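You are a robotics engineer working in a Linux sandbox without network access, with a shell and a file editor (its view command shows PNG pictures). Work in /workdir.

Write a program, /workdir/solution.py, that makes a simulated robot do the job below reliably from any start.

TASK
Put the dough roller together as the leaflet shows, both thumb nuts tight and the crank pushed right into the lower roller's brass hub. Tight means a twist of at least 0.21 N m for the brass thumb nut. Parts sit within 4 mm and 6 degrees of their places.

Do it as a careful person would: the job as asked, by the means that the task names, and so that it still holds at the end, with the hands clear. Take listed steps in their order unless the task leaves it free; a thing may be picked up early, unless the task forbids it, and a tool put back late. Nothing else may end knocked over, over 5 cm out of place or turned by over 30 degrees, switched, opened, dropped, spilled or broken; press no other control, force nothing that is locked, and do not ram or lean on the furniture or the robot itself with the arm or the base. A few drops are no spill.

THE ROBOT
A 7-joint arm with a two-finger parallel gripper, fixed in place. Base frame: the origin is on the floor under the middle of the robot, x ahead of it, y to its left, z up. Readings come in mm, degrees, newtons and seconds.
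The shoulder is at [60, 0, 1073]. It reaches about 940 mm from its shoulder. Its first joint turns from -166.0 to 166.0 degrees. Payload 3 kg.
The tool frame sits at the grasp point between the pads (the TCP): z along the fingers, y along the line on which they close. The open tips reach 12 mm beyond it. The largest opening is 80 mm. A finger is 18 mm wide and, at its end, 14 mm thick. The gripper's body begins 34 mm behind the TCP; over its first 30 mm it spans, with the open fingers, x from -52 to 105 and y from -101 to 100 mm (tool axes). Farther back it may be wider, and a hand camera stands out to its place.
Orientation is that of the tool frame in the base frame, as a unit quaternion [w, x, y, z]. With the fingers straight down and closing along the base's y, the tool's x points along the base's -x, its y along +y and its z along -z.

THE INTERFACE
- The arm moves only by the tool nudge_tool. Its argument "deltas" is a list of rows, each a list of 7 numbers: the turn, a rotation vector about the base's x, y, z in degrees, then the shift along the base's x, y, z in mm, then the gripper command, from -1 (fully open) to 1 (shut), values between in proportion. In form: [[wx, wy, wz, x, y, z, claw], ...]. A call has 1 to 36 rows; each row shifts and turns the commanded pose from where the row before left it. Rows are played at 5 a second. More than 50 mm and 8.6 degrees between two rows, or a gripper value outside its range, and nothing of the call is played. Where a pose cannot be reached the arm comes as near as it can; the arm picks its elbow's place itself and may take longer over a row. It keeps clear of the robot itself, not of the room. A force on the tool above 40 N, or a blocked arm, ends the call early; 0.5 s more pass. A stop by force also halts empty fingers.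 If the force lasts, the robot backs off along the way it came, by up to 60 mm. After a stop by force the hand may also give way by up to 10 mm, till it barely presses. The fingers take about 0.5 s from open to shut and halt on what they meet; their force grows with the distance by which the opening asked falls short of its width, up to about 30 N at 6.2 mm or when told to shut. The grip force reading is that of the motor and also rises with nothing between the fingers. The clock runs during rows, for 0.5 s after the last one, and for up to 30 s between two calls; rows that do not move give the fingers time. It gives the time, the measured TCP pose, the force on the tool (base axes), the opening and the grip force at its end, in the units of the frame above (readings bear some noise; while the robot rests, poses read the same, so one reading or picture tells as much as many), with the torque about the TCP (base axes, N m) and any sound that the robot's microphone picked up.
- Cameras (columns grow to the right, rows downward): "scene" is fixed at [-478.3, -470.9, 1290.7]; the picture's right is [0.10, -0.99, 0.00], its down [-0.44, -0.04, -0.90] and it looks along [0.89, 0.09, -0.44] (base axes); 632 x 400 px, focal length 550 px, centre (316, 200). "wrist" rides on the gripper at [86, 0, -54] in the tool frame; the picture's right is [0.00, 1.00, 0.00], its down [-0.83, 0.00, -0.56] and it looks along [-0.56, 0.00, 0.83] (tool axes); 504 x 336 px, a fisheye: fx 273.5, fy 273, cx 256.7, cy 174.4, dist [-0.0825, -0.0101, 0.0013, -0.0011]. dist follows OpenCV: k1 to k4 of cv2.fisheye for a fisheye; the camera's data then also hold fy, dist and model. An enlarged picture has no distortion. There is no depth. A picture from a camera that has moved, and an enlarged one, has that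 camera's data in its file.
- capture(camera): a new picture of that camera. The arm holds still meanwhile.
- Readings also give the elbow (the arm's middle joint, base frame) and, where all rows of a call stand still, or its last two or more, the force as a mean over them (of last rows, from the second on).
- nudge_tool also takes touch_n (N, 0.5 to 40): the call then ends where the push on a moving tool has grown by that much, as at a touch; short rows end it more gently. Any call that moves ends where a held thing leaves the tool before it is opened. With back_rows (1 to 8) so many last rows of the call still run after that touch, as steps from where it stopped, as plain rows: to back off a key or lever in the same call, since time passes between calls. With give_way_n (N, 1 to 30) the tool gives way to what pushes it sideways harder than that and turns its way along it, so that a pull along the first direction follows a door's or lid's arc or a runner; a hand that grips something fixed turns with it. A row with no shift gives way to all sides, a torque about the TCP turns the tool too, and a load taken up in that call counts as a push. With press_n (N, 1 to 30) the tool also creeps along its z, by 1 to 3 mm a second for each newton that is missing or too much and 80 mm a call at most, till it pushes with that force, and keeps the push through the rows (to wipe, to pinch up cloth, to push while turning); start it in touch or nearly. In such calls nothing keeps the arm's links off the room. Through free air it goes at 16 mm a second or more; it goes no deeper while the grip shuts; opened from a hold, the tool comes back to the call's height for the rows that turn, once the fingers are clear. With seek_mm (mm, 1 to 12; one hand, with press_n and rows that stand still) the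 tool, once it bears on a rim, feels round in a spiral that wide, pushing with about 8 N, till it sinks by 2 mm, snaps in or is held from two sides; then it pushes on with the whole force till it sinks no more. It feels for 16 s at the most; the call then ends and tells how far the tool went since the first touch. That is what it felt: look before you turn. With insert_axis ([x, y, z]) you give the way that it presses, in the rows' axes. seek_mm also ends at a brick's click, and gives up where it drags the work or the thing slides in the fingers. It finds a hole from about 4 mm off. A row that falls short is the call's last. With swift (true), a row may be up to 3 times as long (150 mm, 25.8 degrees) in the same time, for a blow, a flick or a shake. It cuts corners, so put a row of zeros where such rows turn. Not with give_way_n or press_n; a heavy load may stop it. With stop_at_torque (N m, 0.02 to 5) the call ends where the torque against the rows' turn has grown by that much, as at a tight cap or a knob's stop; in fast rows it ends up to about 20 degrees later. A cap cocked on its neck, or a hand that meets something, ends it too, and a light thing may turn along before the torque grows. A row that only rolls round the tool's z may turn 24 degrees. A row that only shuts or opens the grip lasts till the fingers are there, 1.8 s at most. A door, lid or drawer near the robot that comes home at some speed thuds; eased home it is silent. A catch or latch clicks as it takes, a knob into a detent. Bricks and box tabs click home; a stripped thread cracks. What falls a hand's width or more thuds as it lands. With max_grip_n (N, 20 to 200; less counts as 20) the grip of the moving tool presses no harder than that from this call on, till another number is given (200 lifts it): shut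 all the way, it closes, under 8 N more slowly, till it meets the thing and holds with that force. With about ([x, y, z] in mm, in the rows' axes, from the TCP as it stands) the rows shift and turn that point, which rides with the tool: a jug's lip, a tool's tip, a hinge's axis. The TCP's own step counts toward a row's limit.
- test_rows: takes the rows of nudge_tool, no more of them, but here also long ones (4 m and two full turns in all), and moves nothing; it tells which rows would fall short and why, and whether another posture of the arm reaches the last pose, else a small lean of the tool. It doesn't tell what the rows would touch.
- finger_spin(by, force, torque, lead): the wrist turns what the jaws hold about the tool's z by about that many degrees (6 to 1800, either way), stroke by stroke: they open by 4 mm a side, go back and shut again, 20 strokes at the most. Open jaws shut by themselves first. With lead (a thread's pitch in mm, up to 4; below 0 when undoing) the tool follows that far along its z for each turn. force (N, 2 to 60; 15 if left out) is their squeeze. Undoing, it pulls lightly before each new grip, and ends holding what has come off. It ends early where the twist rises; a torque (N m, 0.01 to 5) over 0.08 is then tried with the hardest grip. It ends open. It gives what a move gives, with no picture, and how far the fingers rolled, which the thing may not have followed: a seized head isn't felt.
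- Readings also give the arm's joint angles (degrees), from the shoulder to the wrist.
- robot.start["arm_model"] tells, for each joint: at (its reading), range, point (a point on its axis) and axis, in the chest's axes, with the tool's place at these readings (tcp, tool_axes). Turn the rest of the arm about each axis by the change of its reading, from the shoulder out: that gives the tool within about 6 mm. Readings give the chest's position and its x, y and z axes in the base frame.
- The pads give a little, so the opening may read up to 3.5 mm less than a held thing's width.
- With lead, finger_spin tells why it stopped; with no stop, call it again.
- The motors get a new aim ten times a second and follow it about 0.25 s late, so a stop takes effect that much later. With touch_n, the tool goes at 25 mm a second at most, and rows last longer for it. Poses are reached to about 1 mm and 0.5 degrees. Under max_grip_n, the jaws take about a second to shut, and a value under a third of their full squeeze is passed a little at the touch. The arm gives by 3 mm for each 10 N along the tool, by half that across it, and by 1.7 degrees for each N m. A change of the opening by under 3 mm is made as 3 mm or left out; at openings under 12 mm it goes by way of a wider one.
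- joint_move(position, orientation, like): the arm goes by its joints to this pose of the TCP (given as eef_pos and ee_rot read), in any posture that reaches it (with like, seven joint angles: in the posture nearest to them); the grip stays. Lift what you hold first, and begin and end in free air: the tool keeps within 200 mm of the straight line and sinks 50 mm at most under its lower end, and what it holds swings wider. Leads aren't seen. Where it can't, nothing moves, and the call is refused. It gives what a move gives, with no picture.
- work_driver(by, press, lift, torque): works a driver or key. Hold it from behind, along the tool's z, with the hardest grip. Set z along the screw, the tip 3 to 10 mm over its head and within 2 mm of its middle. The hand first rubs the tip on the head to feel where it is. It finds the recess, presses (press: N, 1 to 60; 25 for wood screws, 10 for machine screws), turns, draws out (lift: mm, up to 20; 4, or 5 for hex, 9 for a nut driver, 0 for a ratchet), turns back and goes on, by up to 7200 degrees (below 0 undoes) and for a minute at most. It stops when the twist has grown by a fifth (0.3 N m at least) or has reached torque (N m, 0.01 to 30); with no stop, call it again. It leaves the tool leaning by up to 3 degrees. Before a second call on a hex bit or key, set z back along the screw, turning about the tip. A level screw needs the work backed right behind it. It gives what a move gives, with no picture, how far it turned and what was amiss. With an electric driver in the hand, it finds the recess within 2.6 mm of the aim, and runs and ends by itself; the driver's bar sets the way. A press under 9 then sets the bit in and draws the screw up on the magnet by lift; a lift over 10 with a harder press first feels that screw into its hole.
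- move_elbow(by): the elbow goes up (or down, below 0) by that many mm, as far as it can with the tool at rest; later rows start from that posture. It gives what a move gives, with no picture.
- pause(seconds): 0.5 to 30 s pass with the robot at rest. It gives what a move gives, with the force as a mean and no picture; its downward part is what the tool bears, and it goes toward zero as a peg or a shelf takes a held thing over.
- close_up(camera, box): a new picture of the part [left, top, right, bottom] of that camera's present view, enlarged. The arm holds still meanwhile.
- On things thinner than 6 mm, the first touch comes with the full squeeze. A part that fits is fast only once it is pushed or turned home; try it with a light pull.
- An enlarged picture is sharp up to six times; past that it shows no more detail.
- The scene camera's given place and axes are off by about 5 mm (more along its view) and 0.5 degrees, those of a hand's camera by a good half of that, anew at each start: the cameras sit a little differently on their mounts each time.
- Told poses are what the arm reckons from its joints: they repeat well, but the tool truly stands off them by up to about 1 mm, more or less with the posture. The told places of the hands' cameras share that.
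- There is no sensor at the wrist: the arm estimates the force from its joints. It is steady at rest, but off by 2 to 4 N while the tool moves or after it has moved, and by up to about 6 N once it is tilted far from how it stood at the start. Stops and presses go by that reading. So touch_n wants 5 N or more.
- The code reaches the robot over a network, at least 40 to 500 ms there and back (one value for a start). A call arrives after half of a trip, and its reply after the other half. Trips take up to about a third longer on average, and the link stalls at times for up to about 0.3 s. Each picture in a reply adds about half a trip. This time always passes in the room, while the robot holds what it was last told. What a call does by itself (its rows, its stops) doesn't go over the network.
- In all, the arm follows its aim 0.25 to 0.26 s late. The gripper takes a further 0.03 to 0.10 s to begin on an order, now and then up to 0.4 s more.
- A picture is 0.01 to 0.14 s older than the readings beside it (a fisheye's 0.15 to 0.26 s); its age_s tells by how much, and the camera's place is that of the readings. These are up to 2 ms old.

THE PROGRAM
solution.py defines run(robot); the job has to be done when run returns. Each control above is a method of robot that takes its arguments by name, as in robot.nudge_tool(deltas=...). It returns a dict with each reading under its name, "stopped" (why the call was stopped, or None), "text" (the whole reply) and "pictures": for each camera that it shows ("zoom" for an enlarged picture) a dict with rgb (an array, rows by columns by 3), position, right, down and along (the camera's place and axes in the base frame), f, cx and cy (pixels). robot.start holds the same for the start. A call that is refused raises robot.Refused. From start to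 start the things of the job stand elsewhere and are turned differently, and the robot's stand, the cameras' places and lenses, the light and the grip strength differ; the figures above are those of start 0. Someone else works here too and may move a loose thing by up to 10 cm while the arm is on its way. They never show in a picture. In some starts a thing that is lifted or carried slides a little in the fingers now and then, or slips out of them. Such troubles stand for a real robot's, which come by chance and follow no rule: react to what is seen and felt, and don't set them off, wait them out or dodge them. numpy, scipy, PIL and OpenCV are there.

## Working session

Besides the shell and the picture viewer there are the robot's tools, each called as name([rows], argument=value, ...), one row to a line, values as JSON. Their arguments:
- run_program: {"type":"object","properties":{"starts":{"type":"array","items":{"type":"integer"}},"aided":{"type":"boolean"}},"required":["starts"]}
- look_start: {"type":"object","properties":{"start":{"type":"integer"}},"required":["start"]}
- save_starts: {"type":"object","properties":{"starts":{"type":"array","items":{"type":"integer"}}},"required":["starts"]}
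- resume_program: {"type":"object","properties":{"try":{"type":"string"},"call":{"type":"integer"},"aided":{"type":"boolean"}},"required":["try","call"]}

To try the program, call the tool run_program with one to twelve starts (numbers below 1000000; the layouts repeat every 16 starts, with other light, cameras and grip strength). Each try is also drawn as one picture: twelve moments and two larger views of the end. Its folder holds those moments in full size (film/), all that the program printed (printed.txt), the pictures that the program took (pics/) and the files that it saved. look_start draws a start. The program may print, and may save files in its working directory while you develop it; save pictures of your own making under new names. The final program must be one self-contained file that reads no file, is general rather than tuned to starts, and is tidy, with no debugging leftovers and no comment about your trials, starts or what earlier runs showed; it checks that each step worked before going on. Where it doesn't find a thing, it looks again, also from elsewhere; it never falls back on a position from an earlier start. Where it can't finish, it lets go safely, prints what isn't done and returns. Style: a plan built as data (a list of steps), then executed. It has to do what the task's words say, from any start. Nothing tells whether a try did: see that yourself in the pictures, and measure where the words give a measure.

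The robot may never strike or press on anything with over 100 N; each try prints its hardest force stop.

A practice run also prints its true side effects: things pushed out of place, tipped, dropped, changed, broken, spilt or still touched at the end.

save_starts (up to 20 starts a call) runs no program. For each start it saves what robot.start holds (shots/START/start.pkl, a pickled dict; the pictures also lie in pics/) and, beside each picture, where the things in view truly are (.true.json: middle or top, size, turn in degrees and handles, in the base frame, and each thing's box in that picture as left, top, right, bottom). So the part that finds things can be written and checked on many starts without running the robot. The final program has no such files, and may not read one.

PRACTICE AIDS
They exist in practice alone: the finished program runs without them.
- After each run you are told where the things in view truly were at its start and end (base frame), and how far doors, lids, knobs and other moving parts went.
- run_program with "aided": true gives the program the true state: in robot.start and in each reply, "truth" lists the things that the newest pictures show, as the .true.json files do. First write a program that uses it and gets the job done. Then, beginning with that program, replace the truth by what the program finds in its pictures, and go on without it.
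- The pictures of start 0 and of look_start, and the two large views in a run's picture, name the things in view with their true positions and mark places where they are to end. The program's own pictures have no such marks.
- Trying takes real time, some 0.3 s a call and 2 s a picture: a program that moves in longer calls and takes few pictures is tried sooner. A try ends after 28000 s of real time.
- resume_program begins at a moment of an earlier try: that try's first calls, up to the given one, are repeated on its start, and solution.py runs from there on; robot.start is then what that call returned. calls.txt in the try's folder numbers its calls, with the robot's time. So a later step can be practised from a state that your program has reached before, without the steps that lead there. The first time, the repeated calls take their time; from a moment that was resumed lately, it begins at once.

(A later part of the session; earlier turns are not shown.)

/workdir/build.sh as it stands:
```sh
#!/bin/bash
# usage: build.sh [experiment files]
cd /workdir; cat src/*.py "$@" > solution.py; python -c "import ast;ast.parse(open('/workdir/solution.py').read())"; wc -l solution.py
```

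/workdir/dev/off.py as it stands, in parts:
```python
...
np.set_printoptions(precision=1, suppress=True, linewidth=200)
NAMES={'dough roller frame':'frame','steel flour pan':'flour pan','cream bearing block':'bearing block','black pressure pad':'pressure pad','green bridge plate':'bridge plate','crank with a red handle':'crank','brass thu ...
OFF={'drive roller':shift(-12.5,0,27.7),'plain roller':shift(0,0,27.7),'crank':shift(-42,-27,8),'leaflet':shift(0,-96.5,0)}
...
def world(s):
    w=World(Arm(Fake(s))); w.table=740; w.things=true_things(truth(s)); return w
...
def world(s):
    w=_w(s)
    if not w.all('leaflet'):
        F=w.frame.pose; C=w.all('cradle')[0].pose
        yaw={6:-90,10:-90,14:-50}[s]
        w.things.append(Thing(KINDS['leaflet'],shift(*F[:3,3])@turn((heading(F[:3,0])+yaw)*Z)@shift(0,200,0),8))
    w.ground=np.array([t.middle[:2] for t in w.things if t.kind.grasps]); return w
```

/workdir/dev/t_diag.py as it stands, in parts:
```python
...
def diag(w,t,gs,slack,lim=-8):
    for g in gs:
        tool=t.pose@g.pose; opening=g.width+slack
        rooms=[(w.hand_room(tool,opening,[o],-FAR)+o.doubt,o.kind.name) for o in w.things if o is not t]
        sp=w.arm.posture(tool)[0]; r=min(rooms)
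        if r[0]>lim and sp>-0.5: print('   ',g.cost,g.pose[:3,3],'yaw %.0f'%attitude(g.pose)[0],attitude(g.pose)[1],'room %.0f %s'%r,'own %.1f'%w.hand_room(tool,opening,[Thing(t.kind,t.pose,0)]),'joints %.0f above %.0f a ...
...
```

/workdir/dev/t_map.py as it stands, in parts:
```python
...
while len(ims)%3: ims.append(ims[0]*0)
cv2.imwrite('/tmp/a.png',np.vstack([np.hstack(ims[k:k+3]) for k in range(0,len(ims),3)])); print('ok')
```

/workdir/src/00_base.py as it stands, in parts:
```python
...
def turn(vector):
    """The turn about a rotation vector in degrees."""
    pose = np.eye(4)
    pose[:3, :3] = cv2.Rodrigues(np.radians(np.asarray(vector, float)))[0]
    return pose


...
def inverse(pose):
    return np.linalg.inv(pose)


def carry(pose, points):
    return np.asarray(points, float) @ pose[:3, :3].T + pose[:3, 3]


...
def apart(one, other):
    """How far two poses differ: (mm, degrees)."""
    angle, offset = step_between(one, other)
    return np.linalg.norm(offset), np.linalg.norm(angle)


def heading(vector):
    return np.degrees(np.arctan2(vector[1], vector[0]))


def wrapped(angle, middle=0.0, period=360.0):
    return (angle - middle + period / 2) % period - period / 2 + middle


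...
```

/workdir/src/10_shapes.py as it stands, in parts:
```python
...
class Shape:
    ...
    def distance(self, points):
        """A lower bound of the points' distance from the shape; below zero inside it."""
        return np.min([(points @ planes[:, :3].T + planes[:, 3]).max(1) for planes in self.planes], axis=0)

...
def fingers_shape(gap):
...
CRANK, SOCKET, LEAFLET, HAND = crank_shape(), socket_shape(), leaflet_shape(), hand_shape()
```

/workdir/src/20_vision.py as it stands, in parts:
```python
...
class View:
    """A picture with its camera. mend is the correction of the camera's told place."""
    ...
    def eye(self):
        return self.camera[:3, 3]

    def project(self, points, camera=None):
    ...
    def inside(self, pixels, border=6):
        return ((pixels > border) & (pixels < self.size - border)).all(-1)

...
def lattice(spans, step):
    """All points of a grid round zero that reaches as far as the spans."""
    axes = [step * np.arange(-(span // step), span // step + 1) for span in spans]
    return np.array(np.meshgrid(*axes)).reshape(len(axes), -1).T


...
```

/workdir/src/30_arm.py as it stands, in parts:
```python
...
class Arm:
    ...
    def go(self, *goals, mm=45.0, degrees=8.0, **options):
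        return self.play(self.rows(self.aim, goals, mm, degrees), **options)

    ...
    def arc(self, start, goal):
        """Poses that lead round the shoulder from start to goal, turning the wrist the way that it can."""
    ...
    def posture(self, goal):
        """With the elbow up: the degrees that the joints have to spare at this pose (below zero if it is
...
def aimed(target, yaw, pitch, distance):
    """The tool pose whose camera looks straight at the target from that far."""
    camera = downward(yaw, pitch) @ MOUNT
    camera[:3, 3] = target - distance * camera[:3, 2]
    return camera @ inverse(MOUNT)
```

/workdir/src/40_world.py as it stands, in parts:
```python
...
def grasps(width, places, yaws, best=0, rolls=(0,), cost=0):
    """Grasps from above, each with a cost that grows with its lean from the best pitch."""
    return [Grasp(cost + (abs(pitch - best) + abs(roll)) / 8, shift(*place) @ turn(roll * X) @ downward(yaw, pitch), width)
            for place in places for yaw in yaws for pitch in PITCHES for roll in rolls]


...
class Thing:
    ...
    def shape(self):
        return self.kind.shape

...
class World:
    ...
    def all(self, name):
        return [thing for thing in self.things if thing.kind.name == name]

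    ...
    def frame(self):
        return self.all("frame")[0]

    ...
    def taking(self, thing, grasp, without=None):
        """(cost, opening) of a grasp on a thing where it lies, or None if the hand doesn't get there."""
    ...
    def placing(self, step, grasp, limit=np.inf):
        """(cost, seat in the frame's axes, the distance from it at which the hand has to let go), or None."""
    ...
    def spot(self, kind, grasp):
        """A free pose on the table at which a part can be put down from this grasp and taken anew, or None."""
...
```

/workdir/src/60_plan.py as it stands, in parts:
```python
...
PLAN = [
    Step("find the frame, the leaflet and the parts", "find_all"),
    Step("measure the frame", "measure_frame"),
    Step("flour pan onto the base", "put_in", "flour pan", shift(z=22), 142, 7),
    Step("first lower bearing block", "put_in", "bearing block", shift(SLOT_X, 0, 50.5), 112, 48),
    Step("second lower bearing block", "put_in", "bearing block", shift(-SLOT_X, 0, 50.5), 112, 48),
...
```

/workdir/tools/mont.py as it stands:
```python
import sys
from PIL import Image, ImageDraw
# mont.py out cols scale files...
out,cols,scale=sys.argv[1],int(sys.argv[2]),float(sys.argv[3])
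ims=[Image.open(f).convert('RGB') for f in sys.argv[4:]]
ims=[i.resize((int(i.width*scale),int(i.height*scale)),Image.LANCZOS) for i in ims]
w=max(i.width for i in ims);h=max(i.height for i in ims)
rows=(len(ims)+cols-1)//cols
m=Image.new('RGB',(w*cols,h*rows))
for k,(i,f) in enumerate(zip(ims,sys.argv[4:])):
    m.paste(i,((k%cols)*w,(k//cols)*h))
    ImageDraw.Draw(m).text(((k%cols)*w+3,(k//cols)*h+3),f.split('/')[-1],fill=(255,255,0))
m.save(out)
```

```bash
cd /workdir/dev && cat > t_d2.py <<'E'
from t_diag import *
w=world(2); t=w.all('flour pan')[0]
for g in t.kind.grasps:
    k=w.taking(t,g)
    if k: print(g.cost,g.pose[:3,3],k, w.placing(PLAN[2],g) is not None, w.spot(t.kind,g) is not None)
diag(w,t,t.kind.grasps[:44],10)
g=[g for g in t.kind.grasps if g.cost==1.5 and g.pose[1,3]<0]
for g in g:
    sp,m=w.arm.posture(t.pose@g.pose); print(sp,[(o.kind.name,round(o.shape.distance(carry(inverse(o.pose),m)).min()-52)) for o in w.things if o.shape.radius>100][:4], m[2], m[-3])
E
python t_d2.py
```

```text
2.0 [73.  0. 19.] (0.0, 18.5) False False
2.5 [73.  0. 19.] (0.0, 18.5) False False
2.5 [73.  0. 19.] (0.0, 18.5) False False
3.0 [73.  0. 19.] (np.float64(0.5234688613381863), 18.5) False False
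3.0 [73.  0. 19.] (0.0, 18.5) False False
3.5 [73.  0. 19.] (np.float64(1.4013878545265812), 18.5) False False
3.5 [73.  0. 19.] (np.float64(0.5071498656077409), 18.5) False False
4.0 [73.  0. 19.] (np.float64(2.4245244478048478), 18.5) False False
4.0 [73.  0. 19.] (np.float64(1.595339032355335), 18.5) False False
2.0 [73.  0. 19.] (0.0, 18.5) False False
2.5 [73.  0. 19.] (0.0, 18.5) False False
2.5 [73.  0. 19.] (0.0, 18.5) False False
3.0 [73.  0. 19.] (0.0, 18.5) False False
3.0 [73.  0. 19.] (np.float64(0.5243014930278648), 18.5) False False
3.5 [73.  0. 19.] (np.float64(0.47070683192560236), 18.5) False False
3.5 [73.  0. 19.] (np.float64(1.402618003080255), 18.5) False False
4.0 [73.  0. 19.] (np.float64(1.5575183697353423), 18.5) False False
4.0 [73.  0. 19.] (np.float64(2.426193307879467), 18.5) False False
    1.0 [  0. -54.  19.] yaw -0 [ 0.  8. -0.] room 30 leaflet own 4.8 joints 2 above 8 arm 2
    1.5 [  0. -54.  19.] yaw -0 [ 0. 12. -0.] room 30 bridge plate own 4.3 joints 8 above 8 arm -4
    2.0 [  0. -54.  19.] yaw -0 [ 0. 16. -0.] room 30 bridge plate own 3.8 joints 6 above 6 arm -9
    3.0 [  0. -54.  19.] yaw -0 [ 0. 24. -0.] room 30 bridge plate own 3.2 joints -0 above 1 arm -16
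    1.0 [  0. -54.  19.] yaw 180 [ 0.  8. -0.] room 30 bridge plate own 4.8 joints 2 above 9 arm 2
    1.5 [  0. -54.  19.] yaw 180 [ 0. 12. -0.] room 30 bridge plate own 4.3 joints 11 above 16 arm -4
    2.0 [  0. -54.  19.] yaw 180 [ 0. 16. -0.] room 30 bridge plate own 3.8 joints 16 above 21 arm -9
7.881929741807568 [('frame', -3), ('drive roller', 267), ('plain roller', 292), ('bridge plate', 123)] [592.5 430.9 944.7] [ 453.2  317.2 1023.5]
-1.0 [('frame', 7), ('drive roller', 251), ('plain roller', 275), ('bridge plate', 165)] [593.3 452.3 985. ] [ 450.3  331.7 1044.7]
-1.0 [('frame', 7), ('drive roller', 251), ('plain roller', 275), ('bridge plate', 165)] [593.3 452.3 985. ] [ 450.3  331.7 1044.7]
10.713841650017933 [('frame', -3), ('drive roller', 267), ('plain roller', 292), ('bridge plate', 123)] [592.4 430.7 944.6] [ 453.1  317.1 1023.7]
```

```bash
cd /workdir/dev && cat > data.py <<'E'
from off import *
from PIL import Image
def load(f, mend=None):
    d=json.load(open(f[:-4]+'.json')); d['rgb']=np.array(Image.open(f).convert('RGB')); v=View(d, np.eye(4) if mend is None else mend)
    if 'scene' not in f: v.covers=[(fingers_shape(80),v.tool),(HAND,v.tool)][:1]
    return v
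def views(s,kind='wrist'):
    d=glob.glob(f'/workdir/runs/00[89]_start{s}')[0]
    return [load(f) for f in sorted(glob.glob(d+f'/pics/*{kind}.png')) if not (kind=='wrist' and '000_' in f)]
E
cat > t_col.py <<'E'
from data import *
import matplotlib; matplotlib.use('Agg'); import matplotlib.pyplot as plt
PAINT={'frame':lambda k:'wood' if k in(0,3,9) else ('steel' if k in (4,10) else 'green'),'leaflet':lambda k:'paper','cradle':lambda k:'wood','flour pan':lambda k:'steel','bearing block':lambda k:'cream','drive roller':lambda k:'brass' if k==2 else 'roll','plain roller':lambda k:'roll','pressure pad':lambda k:'black','bridge plate':lambda k:'green','thumb nut':lambda k:'brass','crank':lambda k:'red' if k==2 else 'steel'}
C=['table','wood','green','steel','roll','cream','brass','black','red','paper']
out={c:[] for c in C}; rng=np.random.default_rng(0)
for s in range(16):
    w=world(s)
    for v in views(s)+views(s,'zoom'):
        lab=np.full(v.rgb.shape[:2],255,np.uint8)
        g=ConvexHull(w.ground); P=np.vstack([np.linspace(w.ground[a],w.ground[b],20) for a,b in g.simplices]); P=np.c_[P,np.full(len(P),740)]
        if v.dist is None: cv2.fillConvexPoly(lab,cv2.convexHull(v.project(P).astype(np.int32)),0)
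        else:
            pts=lattice((500,500),3)+w.ground.mean(0); pts=pts[Delaunay(w.ground).find_simplex(pts)>=0]; u=v.project(np.c_[pts,np.full(len(pts),740)]); u=u[v.inside(u)].astype(int); m=np.zeros_like(lab); m[u[:,1],u[:,0]]=1; lab[cv2.morphologyEx(m,cv2.MORPH_CLOSE,np.ones((5,5)))>0]=0
        items=[(np.linalg.norm(carry(t.pose,so).mean(0)-v.eye)+(300 if len(so)==40 or t.kind.name=='cradle' else 0),carry(t.pose,so),C.index(PAINT[t.kind.name](k))) for t in w.things for k,so in enumerate(t.shape.solids)]
        items+=[(0,carry(v.tool,so)+0,254) for so in fingers_shape(80).solids]
        for d,so,c in sorted(items,key=lambda i:-i[0]):
            dense=np.vstack([so*a+so[::-1]*(1-a) for a in (0,.25,.5)]+[so*.5+np.roll(so,k,0)*.5 for k in (1,2,4)])
            if (carry(inverse(v.camera),so)[:,2]>5).all(): cv2.fillConvexPoly(lab,cv2.convexHull(v.project(dense).round().astype(np.int32)),c)
        if v.dist is not None:
            yy,xx=np.indices(lab.shape); lab[(np.hypot(xx-256,yy-174)>235)|(yy>240)]=255
        im=np.log(cv2.GaussianBlur(v.rgb.astype(np.float32),(0,0),.8)+6)
        k=np.ones((5,5),np.uint8); pure=cv2.erode(lab,k)==cv2.dilate(lab,k)
        if ((lab==0)&pure).sum()<500: continue
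        ref=np.median(im[(lab==0)&pure],0)
        for i,c in enumerate(C):
            x=im[(lab==i)&pure]
            if len(x): x=x[rng.choice(len(x),min(len(x),60))]; out[c].append(np.c_[x-ref,np.tile(ref,(len(x),1)),np.full(len(x),s)])
out={c:np.vstack(x) for c,x in out.items()}; pickle.dump(out,open('col.pkl','wb'))
fig,ax=plt.subplots(1,3,figsize=(19,7))
for c,col in zip(C,['m','tan','g','gray','c','y','orange','k','r','b']):
    x=out[c]; x=x[rng.choice(len(x),1200)]
    ax[0].plot(x[:,0]-x[:,1],x[:,1]-x[:,2],'.',ms=2,color=col,label=c); ax[1].plot(x[:,0]-x[:,1],x[:,:3].mean(1),'.',ms=2,color=col)
    f=np.c_[x[:,0]-x[:,1],x[:,1]-x[:,2],x[:,:3].mean(1)]; print(c,np.percentile(f,[10,50,90],axis=0).T.round(2).tolist())
x=out['table']; ax[2].scatter(x[:,3]-x[:,4],x[:,4]-x[:,5],c=x[:,6]); ax[0].legend(markerscale=6); plt.tight_layout(); plt.savefig('/tmp/a.png'); print(np.exp(np.percentile(x[:,3:6],[0,50,100],axis=0)))
E
python t_col.py
```

```text
Traceback (most recent call last):
  File "/workdir/dev/t_col.py", line 2, in <module>
    import matplotlib; matplotlib.use('Agg'); import matplotlib.pyplot as plt
    ^^^^^^^^^^^^^^^^^
ModuleNotFoundError: No module named 'matplotlib'
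```

```bash
cd /workdir/dev && python - <<'E'
s=open('t_col.py').read()
s=s.replace("import matplotlib; matplotlib.use('Agg'); import matplotlib.pyplot as plt\n","")
s=s[:s.index("fig,ax=")]+'''im=np.full((700,1500,3),255,np.uint8)
for c,col in zip(C,[(255,0,255),(60,140,200),(0,160,0),(128,128,128),(200,200,0),(0,220,220),(0,100,255),(0,0,0),(0,0,255),(255,0,0)]):
    x=out[c]; x=x[rng.choice(len(x),1000)]
    f=np.c_[x[:,0]-x[:,1],x[:,1]-x[:,2],x[:,:3].mean(1)]; print(c,np.percentile(f,[10,50,90],axis=0).T.round(2).tolist())
    for a,b,l in f:
        cv2.circle(im,(int(450+a*280),int(550-b*300)),1,col,-1); cv2.circle(im,(int(1200+a*280),int(330-l*220)),1,col,-1)
cv2.imwrite('/tmp/a.png',im)
x=out['table']; print(np.exp(np.percentile(x[:,3:6],[0,50,100],axis=0)), np.percentile(np.c_[x[:,3]-x[:,4],x[:,4]-x[:,5]],[0,50,100],axis=0).round(2).tolist())
'''
open('t_col.py','w').write(s)
E
python t_col.py
```

```text
table [[-0.05, -0.0, 0.03], [-0.03, -0.0, 0.03], [-0.2, -0.01, 0.11]]
wood [[-0.23, -0.2, -0.15], [0.24, 0.28, 0.32], [-0.02, 0.25, 0.4]]
green [[-0.96, -0.83, -0.55], [-0.01, 0.04, 0.12], [-0.49, -0.17, 0.04]]
steel [[-0.43, -0.39, -0.1], [-0.11, -0.08, -0.01], [-0.29, 0.33, 0.52]]
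roll [[-0.42, -0.36, -0.14], [-0.11, -0.06, 0.22], [-0.39, 0.19, 0.54]]
cream [[-0.4, -0.37, -0.3], [-0.04, -0.0, 0.04], [0.04, 0.4, 0.65]]
brass [[-0.28, -0.17, 0.16], [0.43, 0.8, 1.04], [-0.82, -0.14, 0.35]]
black [[-0.44, -0.4, -0.19], [-0.13, -0.11, -0.05], [-0.87, -0.39, -0.24]]
red [[0.18, 0.41, 0.54], [-0.05, 0.0, 0.05], [-0.39, -0.01, 0.24]]
paper [[-0.43, -0.38, -0.12], [-0.08, -0.05, 0.04], [-0.18, 0.39, 0.67]]
[[103.2  62.7  50.4]
 [143.6  91.8  79.1]
 [209.3 133.9 110.6]] [[0.36, 0.04], [0.45, 0.15], [0.54, 0.23]]
```

View /tmp/a.png

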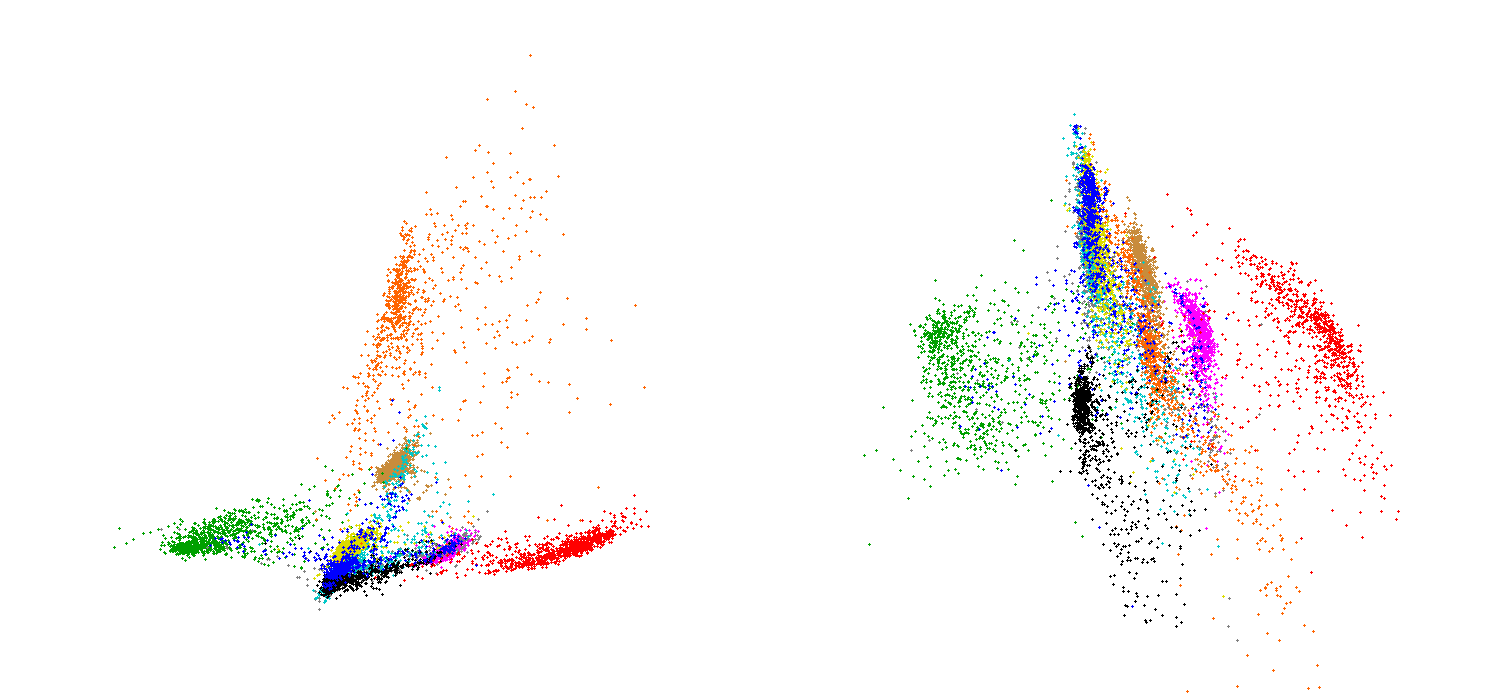

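```bash
cd /workdir/dev && python - <<'E'
from data import *
for s in range(16):
    w=world(s); p=w.arm.robot.start['pictures']['scene']; c=np.array(p['position']); a=np.array(p['along']); hit=c+a*(740-c[2])/a[2]
    sh=w.arm.shoulder; b0=heading(hit-sh); P=np.array([t.middle for t in w.things if t.kind.grasps])-sh
    b=wrapped(np.degrees(np.arctan2(P[:,1],P[:,0]))-b0); r=np.hypot(P[:,0],P[:,1]); F=w.frame.middle-sh
    print(s,'sh',sh,'hit r %.0f b %.0f | frame r %.0f db %.0f | parts db %.0f..%.0f r %.0f..%.0f'%(np.hypot(*(hit-sh)[:2]),b0,np.hypot(*F[:2]),heading(F)-b0,b.min(),b.max(),r.min(),r.max()), w.arm.pose[:3,3])
E
```

```text
0 sh [  60.     0.1 1072.9] hit r 683 b -31 | frame r 571 db -11 | parts db -49..24 r 357..686 [ 424.3  -14.3 1033.3]
1 sh [  60.1   -0.1 1073.2] hit r 533 b 10 | frame r 513 db 38 | parts db -13..80 r 320..671 [ 292.2  477.5 1101.6]
2 sh [  60.     0.1 1073. ] hit r 717 b 43 | frame r 646 db 14 | parts db -25..42 r 476..848 [ 405.8  175.2 1015.6]
3 sh [  60.1   -0.1 1073.1] hit r 577 b 62 | frame r 543 db -9 | parts db -57..31 r 390..711 [ 467.3  129.8 1030.9]
4 sh [  60.2    0.1 1072.8] hit r 1003 b 69 | frame r 626 db -11 | parts db -56..26 r 428..811 [ 376.1  234.3 1082.6]
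5 sh [  60.    0. 1073.] hit r 612 b 44 | frame r 469 db 10 | parts db -41..49 r 316..740 [ 388.6  142.8 1066.4]
6 sh [  60.1   -0.1 1073. ] hit r 836 b 11 | frame r 587 db 36 | parts db 3..76 r 471..837 [ -58.4  413.2 1096.2]
7 sh [  60.    -0.1 1073.2] hit r 605 b 54 | frame r 461 db -3 | parts db -57..38 r 321..656 [ 161.6  482.8 1039.2]
8 sh [  60.1    0.  1073. ] hit r 1285 b 28 | frame r 579 db 22 | parts db -18..47 r 420..772 [ 421.6  336.6 1103.1]
9 sh [  60.     0.1 1073. ] hit r 668 b 3 | frame r 592 db 5 | parts db -39..44 r 408..779 [ 417.2  247.5 1093.1]
10 sh [  60.    -0.1 1073. ] hit r 703 b 44 | frame r 576 db 4 | parts db -41..40 r 508..808 [ 164.9  381.7 1046. ]
11 sh [  59.9    0.2 1073. ] hit r 577 b 23 | frame r 643 db 24 | parts db -8..65 r 436..771 [ 401.7  328.9 1040.6]
12 sh [  60.1    0.1 1072.9] hit r 605 b 44 | frame r 683 db 11 | parts db -30..43 r 440..822 [ 167.6  493.1 1108.3]
13 sh [  60.     0.2 1073.2] hit r 908 b 39 | frame r 697 db 10 | parts db -17..46 r 489..844 [ -70.7  470.5 1069.9]
14 sh [  60.1    0.2 1072.8] hit r 618 b 67 | frame r 534 db -5 | parts db -61..29 r 443..799 [-154.   485.7 1027.9]
15 sh [  60.    -0.1 1072.9] hit r 467 b -5 | frame r 455 db 19 | parts db -33..53 r 324..764 [ 393.  -101.3 1079.1]
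```

```bash
cd /workdir && cat > dev/s1.py <<'E'

import json
def run(robot):
    arm = Arm(robot); T = {}
    def keep(r):
        for t in r['truth']: T[t['name'] + str(t['centre'])] = t
    keep(robot.start)
    p = robot.start['pictures']['scene']; c = np.array(p['position']); a = np.array(p['along']); hit = c + a * (740 - c[2]) / a[2]
    b0 = heading(hit - arm.shoulder)
    def station(bearing, far):
        target = arm.shoulder * (1, 1, 0) + carry(turn(bearing * Z), (700 if far else 500, 0, 740))
        return aimed(target, bearing + 180 * far, 30 if far else 22, 410)
    up = arm.pose.copy(); up[2, 3] = max(up[2, 3], 1055); arm.go(up)
    offs = [-60, -30, 0, 30, 60]
    if heading(arm.pose[:3, 3] - arm.shoulder) > b0: offs = offs[::-1]
    for o in offs:
        g = station(b0 + o, 0); arm.go(*arm.arc(arm.aim, g)); keep(robot.capture(camera='wrist'))
        if apart(arm.pose, g)[0] > 2: print('short', o)
    bf = heading(np.array([t for t in T.values() if 'frame' in t['name']][0]['centre']) - arm.shoulder)
    for o in offs[:0:-1]:
        g = station(bf + (o - np.sign(offs[-1]) * 15) * 0.7, 1); arm.go(*arm.arc(arm.aim, g)); keep(robot.capture(camera='wrist'))
        if apart(arm.pose, g)[0] > 2: print('short far', o, arm.reply['joint angles'])
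    json.dump(list(T.values()), open('truth.json', 'w'))
E
./build.sh dev/s1.py
```

```text
975 solution.py
```

run_program(starts=[18,22,26,30,23,29], aided=true)

```text
start 18: the program ran to its end; ended at 33 s after 19 calls; force stops 0; side effects: none; picture: runs/020_start18/film.png
truly, at the start (base frame, mm): dough roller frame middle [414.0, 541.0, 831.0], turned -45.0 degrees; steel flour pan middle [732.0, 488.0, 750.0], turned -123.0 degrees; cream bearing block middle [257.0, 487.0, 763.0], turned -12.0 degrees; cream bearing block middle [127.0, 698.0, 763.0], turned 2.0 degrees; cream bearing block middle [389.0, 732.0, 763.0], turned -64.0 degrees; cream bearing block middle [477.0, 669.0, 763.0], turned 2.0 degrees; black pressure pad middle [110.0, 584.0, 748.0], turned 69.0 degrees; black pressure pad middle [223.0, 617.0, 748.0], turned 14.0 degrees; drive roller middle [194.0, 774.0, 768.0], turned -54.0 degrees; plain roller middle [247.0, 827.0, 768.0], turned -54.0 degrees; green bridge plate middle [552.0, 303.0, 752.0], turned -40.0 degrees; crank with a red handle middle [321.0, 397.0, 748.0], turned -120.0 degrees; brass thumb nut middle [570.0, 167.0, 748.0], turned -52.0 degrees; brass thumb nut middle [753.0, 256.0, 748.0], turned -33.0 degrees
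truly, at the end (base frame, mm): dough roller frame middle [414.0, 541.0, 831.0], turned -45.0 degrees; steel flour pan middle [732.0, 488.0, 750.0], turned -123.0 degrees; cream bearing block middle [257.0, 487.0, 763.0], turned -12.0 degrees; cream bearing block middle [127.0, 698.0, 763.0], turned 2.0 degrees; cream bearing block middle [389.0, 732.0, 763.0], turned -64.0 degrees; cream bearing block middle [477.0, 669.0, 763.0], turned 2.0 degrees; black pressure pad middle [110.0, 584.0, 748.0], turned 69.0 degrees; black pressure pad middle [223.0, 617.0, 748.0], turned 14.0 degrees; drive roller middle [194.0, 774.0, 768.0], turned -54.0 degrees; plain roller middle [247.0, 827.0, 768.0], turned -54.0 degrees; green bridge plate middle [552.0, 303.0, 752.0], turned -40.0 degrees; crank with a red handle middle [321.0, 397.0, 748.0], turned -120.0 degrees; brass thumb nut middle [570.0, 167.0, 748.0], turned -52.0 degrees; brass thumb nut middle [753.0, 256.0, 748.0], turned -33.0 degrees; wooden roller cradle middle [216.0, 805.0, 755.0], turned -54.0 degrees

start 22: the program ran to its end; ended at 27 s after 19 calls; force stops 0; side effects: none; picture: runs/020_start22/film.png
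truly, at the start (base frame, mm): dough roller frame middle [459.0, 430.0, 831.0], turned 49.0 degrees; steel flour pan middle [827.0, 334.0, 750.0], turned -47.0 degrees; cream bearing block middle [237.0, 573.0, 763.0], turned -73.0 degrees; cream bearing block middle [191.0, 670.0, 763.0], turned -66.0 degrees; cream bearing block middle [96.0, 684.0, 763.0], turned -143.0 degrees; cream bearing block middle [535.0, 581.0, 763.0], turned 54.0 degrees; black pressure pad middle [230.0, 489.0, 748.0], turned 29.0 degrees; black pressure pad middle [380.0, 536.0, 748.0], turned -114.0 degrees; drive roller middle [368.0, 640.0, 768.0], turned -46.0 degrees; plain roller middle [413.0, 700.0, 768.0], turned -46.0 degrees; green bridge plate middle [720.0, 160.0, 752.0], turned 126.0 degrees; crank with a red handle middle [582.0, 295.0, 748.0], turned -161.0 degrees; brass thumb nut middle [477.0, 218.0, 748.0], turned -24.0 degrees; brass thumb nut middle [558.0, 195.0, 748.0], turned 115.0 degrees; wooden roller cradle middle [385.0, 674.0, 755.0], turned -46.0 degrees
truly, at the end (base frame, mm): dough roller frame middle [459.0, 430.0, 831.0], turned 49.0 degrees; steel flour pan middle [827.0, 334.0, 750.0], turned -47.0 degrees; cream bearing block middle [237.0, 573.0, 763.0], turned -73.0 degrees; cream bearing block middle [191.0, 670.0, 763.0], turned -66.0 degrees; cream bearing block middle [96.0, 684.0, 763.0], turned -143.0 degrees; cream bearing block middle [535.0, 581.0, 763.0], turned 54.0 degrees; black pressure pad middle [230.0, 489.0, 748.0], turned 29.0 degrees; black pressure pad middle [380.0, 536.0, 748.0], turned -114.0 degrees; drive roller middle [368.0, 640.0, 768.0], turned -46.0 degrees; plain roller middle [413.0, 700.0, 768.0],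 turned -46.0 degrees; green bridge plate middle [720.0, 160.0, 752.0], turned 126.0 degrees; crank with a red handle middle [582.0, 295.0, 748.0], turned -161.0 degrees; brass thumb nut middle [477.0, 218.0, 748.0], turned -24.0 degrees; brass thumb nut middle [558.0, 195.0, 748.0], turned 115.0 degrees; wooden roller cradle middle [385.0, 674.0, 755.0], turned -46.0 degrees

start 26: the program ran to its end; ended at 30 s after 19 calls; force stops 0; side effects: none; picture: runs/020_start26/film.png
truly, at the start (base frame, mm): dough roller frame middle [445.0, 428.0, 831.0], turned -137.0 degrees; steel flour pan middle [756.0, 410.0, 750.0], turned -24.0 degrees; cream bearing block middle [426.0, 583.0, 763.0], turned -126.0 degrees; cream bearing block middle [171.0, 601.0, 763.0], turned -46.0 degrees; cream bearing block middle [495.0, 654.0, 763.0], turned -42.0 degrees; cream bearing block middle [370.0, 544.0, 763.0], turned -31.0 degrees; black pressure pad middle [131.0, 637.0, 748.0], turned 97.0 degrees; black pressure pad middle [315.0, 481.0, 748.0], turned 84.0 degrees; drive roller middle [255.0, 687.0, 768.0], turned -61.0 degrees; plain roller middle [314.0, 734.0, 768.0], turned -61.0 degrees; green bridge plate middle [660.0, 232.0, 752.0], turned 132.0 degrees; crank with a red handle middle [533.0, 186.0, 748.0], turned 17.0 degrees; brass thumb nut middle [624.0, 129.0, 748.0], turned -147.0 degrees; brass thumb nut middle [676.0, 36.0, 748.0], turned 91.0 degrees
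truly, at the end (base frame, mm): dough roller frame middle [445.0, 428.0, 831.0], turned -137.0 degrees; steel flour pan middle [756.0, 410.0, 750.0], turned -24.0 degrees; cream bearing block middle [426.0, 583.0, 763.0], turned -126.0 degrees; cream bearing block middle [171.0, 601.0, 763.0], turned -46.0 degrees; cream bearing block middle [495.0, 654.0, 763.0], turned -42.0 degrees; cream bearing block middle [370.0, 544.0, 763.0], turned -31.0 degrees; black pressure pad middle [131.0, 637.0, 748.0], turned 97.0 degrees; black pressure pad middle [315.0, 481.0, 748.0], turned 84.0 degrees; drive roller middle [255.0, 687.0, 768.0], turned -61.0 degrees; plain roller middle [314.0, 734.0, 768.0], turned -61.0 degrees; green bridge plate middle [660.0, 232.0, 752.0], turned 132.0 degrees; crank with a red handle middle [533.0, 186.0, 748.0], turned 17.0 degrees; brass thumb nut middle [624.0, 129.0, 748.0], turned -147.0 degrees; brass thumb nut middle [676.0, 36.0, 748.0], turned 91.0 degrees; wooden roller cradle middle [280.0, 715.0, 755.0], turned -61.0 degrees

start 30: the program ran to its end; ended at 26 s after 19 calls; force stops 0; side effects: none; picture: runs/020_start30/film.png
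truly, at the start (base frame, mm): dough roller frame middle [315.0, 470.0, 831.0], turned -161.0 degrees; steel flour pan middle [580.0, 401.0, 750.0], turned -42.0 degrees; cream bearing block middle [65.0, 517.0, 763.0], turned -180.0 degrees; cream bearing block middle [4.0, 638.0, 763.0], turned -91.0 degrees; cream bearing block middle [96.0, 638.0, 763.0], turned -133.0 degrees; cream bearing block middle [369.0, 700.0, 763.0], turned -152.0 degrees; black pressure pad middle [138.0, 552.0, 748.0], turned 112.0 degrees; black pressure pad middle [3.0, 570.0, 748.0], turned -137.0 degrees; drive roller middle [168.0, 722.0, 768.0], turned -41.0 degrees; plain roller middle [207.0, 786.0, 768.0], turned -41.0 degrees; green bridge plate middle [702.0, 242.0, 752.0], turned -137.0 degrees; crank with a red handle middle [442.0, 280.0, 748.0], turned -19.0 degrees; brass thumb nut middle [487.0, 118.0, 748.0], turned 128.0 degrees; brass thumb nut middle [591.0, 52.0, 748.0], turned 167.0 degrees; wooden roller cradle middle [182.0, 758.0, 755.0], turned -41.0 degrees
truly, at the end (base frame, mm): dough roller frame middle [315.0, 470.0, 831.0], turned -161.0 degrees; steel flour pan middle [580.0, 401.0, 750.0], turned -42.0 degrees; cream bearing block middle [65.0, 517.0, 763.0], turned -180.0 degrees; cream bearing block middle [4.0, 638.0, 763.0], turned -91.0 degrees; cream bearing block middle [96.0, 638.0, 763.0], turned -133.0 degrees; cream bearing block middle [369.0, 700.0, 763.0], turned -152.0 degrees; black pressure pad middle [138.0, 552.0, 748.0], turned 112.0 degrees; black pressure pad middle [3.0, 570.0, 748.0], turned -137.0 degrees; drive roller middle [168.0, 722.0, 768.0], turned -41.0 degrees; plain roller middle [207.0, 786.0, 768.0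], turned -41.0 degrees; green bridge plate middle [702.0, 242.0, 752.0], turned -137.0 degrees; crank with a red handle middle [442.0, 280.0, 748.0], turned -19.0 degrees; brass thumb nut middle [487.0, 118.0, 748.0], turned 128.0 degrees; brass thumb nut middle [591.0, 52.0, 748.0], turned 167.0 degrees

start 23: the program ran to its end; ended at 29 s after 19 calls; force stops 0; side effects: none; picture: runs/020_start23/film.png
truly, at the start (base frame, mm): dough roller frame middle [348.0, 360.0, 831.0], turned -51.0 degrees; steel flour pan middle [659.0, 253.0, 750.0], turned -46.0 degrees; cream bearing block middle [309.0, 202.0, 763.0], turned 164.0 degrees; cream bearing block middle [455.0, 468.0, 763.0], turned -4.0 degrees; cream bearing block middle [219.0, 290.0, 763.0], turned -180.0 degrees; cream bearing block middle [386.0, 569.0, 763.0], turned -102.0 degrees; black pressure pad middle [145.0, 388.0, 748.0], turned 154.0 degrees; black pressure pad middle [40.0, 562.0, 748.0], turned 19.0 degrees; drive roller middle [170.0, 571.0, 768.0], turned -32.0 degrees; plain roller middle [200.0, 640.0, 768.0], turned -32.0 degrees; green bridge plate middle [538.0, 177.0, 752.0], turned -44.0 degrees; crank with a red handle middle [395.0, 140.0, 748.0], turned 19.0 degrees; brass thumb nut middle [521.0, 54.0, 748.0], turned 83.0 degrees; brass thumb nut middle [598.0, -22.0, 748.0], turned 151.0 degrees; wooden roller cradle middle [179.0, 608.0, 755.0], turned -32.0 degrees
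truly, at the end (base frame, mm): dough roller frame middle [348.0, 360.0, 831.0], turned -51.0 degrees; steel flour pan middle [659.0, 253.0, 750.0], turned -46.0 degrees; cream bearing block middle [309.0, 202.0, 763.0], turned 164.0 degrees; cream bearing block middle [455.0, 468.0, 763.0], turned -4.0 degrees; cream bearing block middle [219.0, 290.0, 763.0], turned -180.0 degrees; cream bearing block middle [386.0, 569.0, 763.0], turned -102.0 degrees; black pressure pad middle [145.0, 388.0, 748.0], turned 154.0 degrees; black pressure pad middle [40.0, 562.0, 748.0], turned 19.0 degrees; drive roller middle [170.0, 571.0, 768.0], turned -32.0 degrees; plain roller middle [200.0, 640.0, 768.0], turned -32.0 degrees; green bridge plate middle [538.0, 177.0, 752.0], turned -44.0 degrees; crank with a red handle middle [395.0, 140.0, 748.0], turned 19.0 degrees; brass thumb nut middle [521.0, 54.0, 748.0], turned 83.0 degrees; brass thumb nut middle [598.0, -22.0, 748.0], turned 151.0 degrees; wooden roller cradle middle [179.0, 608.0, 755.0], turned -32.0 degrees

start 29: the program ran to its end; ended at 24 s after 19 calls; force stops 0; side effects: none; picture: runs/020_start29/film.png
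truly, at the start (base frame, mm): dough roller frame middle [522.0, 522.0, 831.0], turned -141.0 degrees; steel flour pan middle [782.0, 418.0, 750.0], turned -104.0 degrees; cream bearing block middle [259.0, 568.0, 763.0], turned -138.0 degrees; cream bearing block middle [161.0, 571.0, 763.0], turned -3.0 degrees; cream bearing block middle [120.0, 624.0, 763.0], turned 53.0 degrees; cream bearing block middle [411.0, 636.0, 763.0], turned 118.0 degrees; black pressure pad middle [175.0, 667.0, 748.0], turned 7.0 degrees; black pressure pad middle [286.0, 507.0, 748.0], turned -60.0 degrees; drive roller middle [267.0, 741.0, 768.0], turned -22.0 degrees; plain roller middle [283.0, 814.0, 768.0], turned -22.0 degrees; green bridge plate middle [663.0, 267.0, 752.0], turned 130.0 degrees; crank with a red handle middle [449.0, 297.0, 748.0], turned -17.0 degrees; brass thumb nut middle [566.0, 230.0, 748.0], turned 1.0 degrees; brass thumb nut middle [527.0, 187.0, 748.0], turned 97.0 degrees
truly, at the end (base frame, mm): dough roller frame middle [522.0, 522.0, 831.0], turned -141.0 degrees; steel flour pan middle [782.0, 418.0, 750.0], turned -104.0 degrees; cream bearing block middle [259.0, 568.0, 763.0], turned -138.0 degrees; cream bearing block middle [161.0, 571.0, 763.0], turned -3.0 degrees; cream bearing block middle [120.0, 624.0, 763.0], turned 53.0 degrees; cream bearing block middle [411.0, 636.0, 763.0], turned 118.0 degrees; black pressure pad middle [175.0, 667.0, 748.0], turned 7.0 degrees; black pressure pad middle [286.0, 507.0, 748.0], turned -60.0 degrees; drive roller middle [267.0, 741.0, 768.0], turned -22.0 degrees; plain roller middle [283.0, 814.0, 768.0], turned -22.0 degrees; green bridge plate middle [663.0, 267.0, 752.0], turned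 130.0 degrees; crank with a red handle middle [449.0, 297.0, 748.0], turned -17.0 degrees; brass thumb nut middle [566.0, 230.0, 748.0], turned 1.0 degrees; brass thumb nut middle [527.0, 187.0, 748.0], turned 97.0 degrees
```

```bash
cd /workdir; cat runs/020_start*/printed.txt | head; python tools/mont.py /tmp/a.png 3 1.0 $(ls runs/020_start22/pics/*wrist.png | tail -9) && echo ok
```

```text
ok
```

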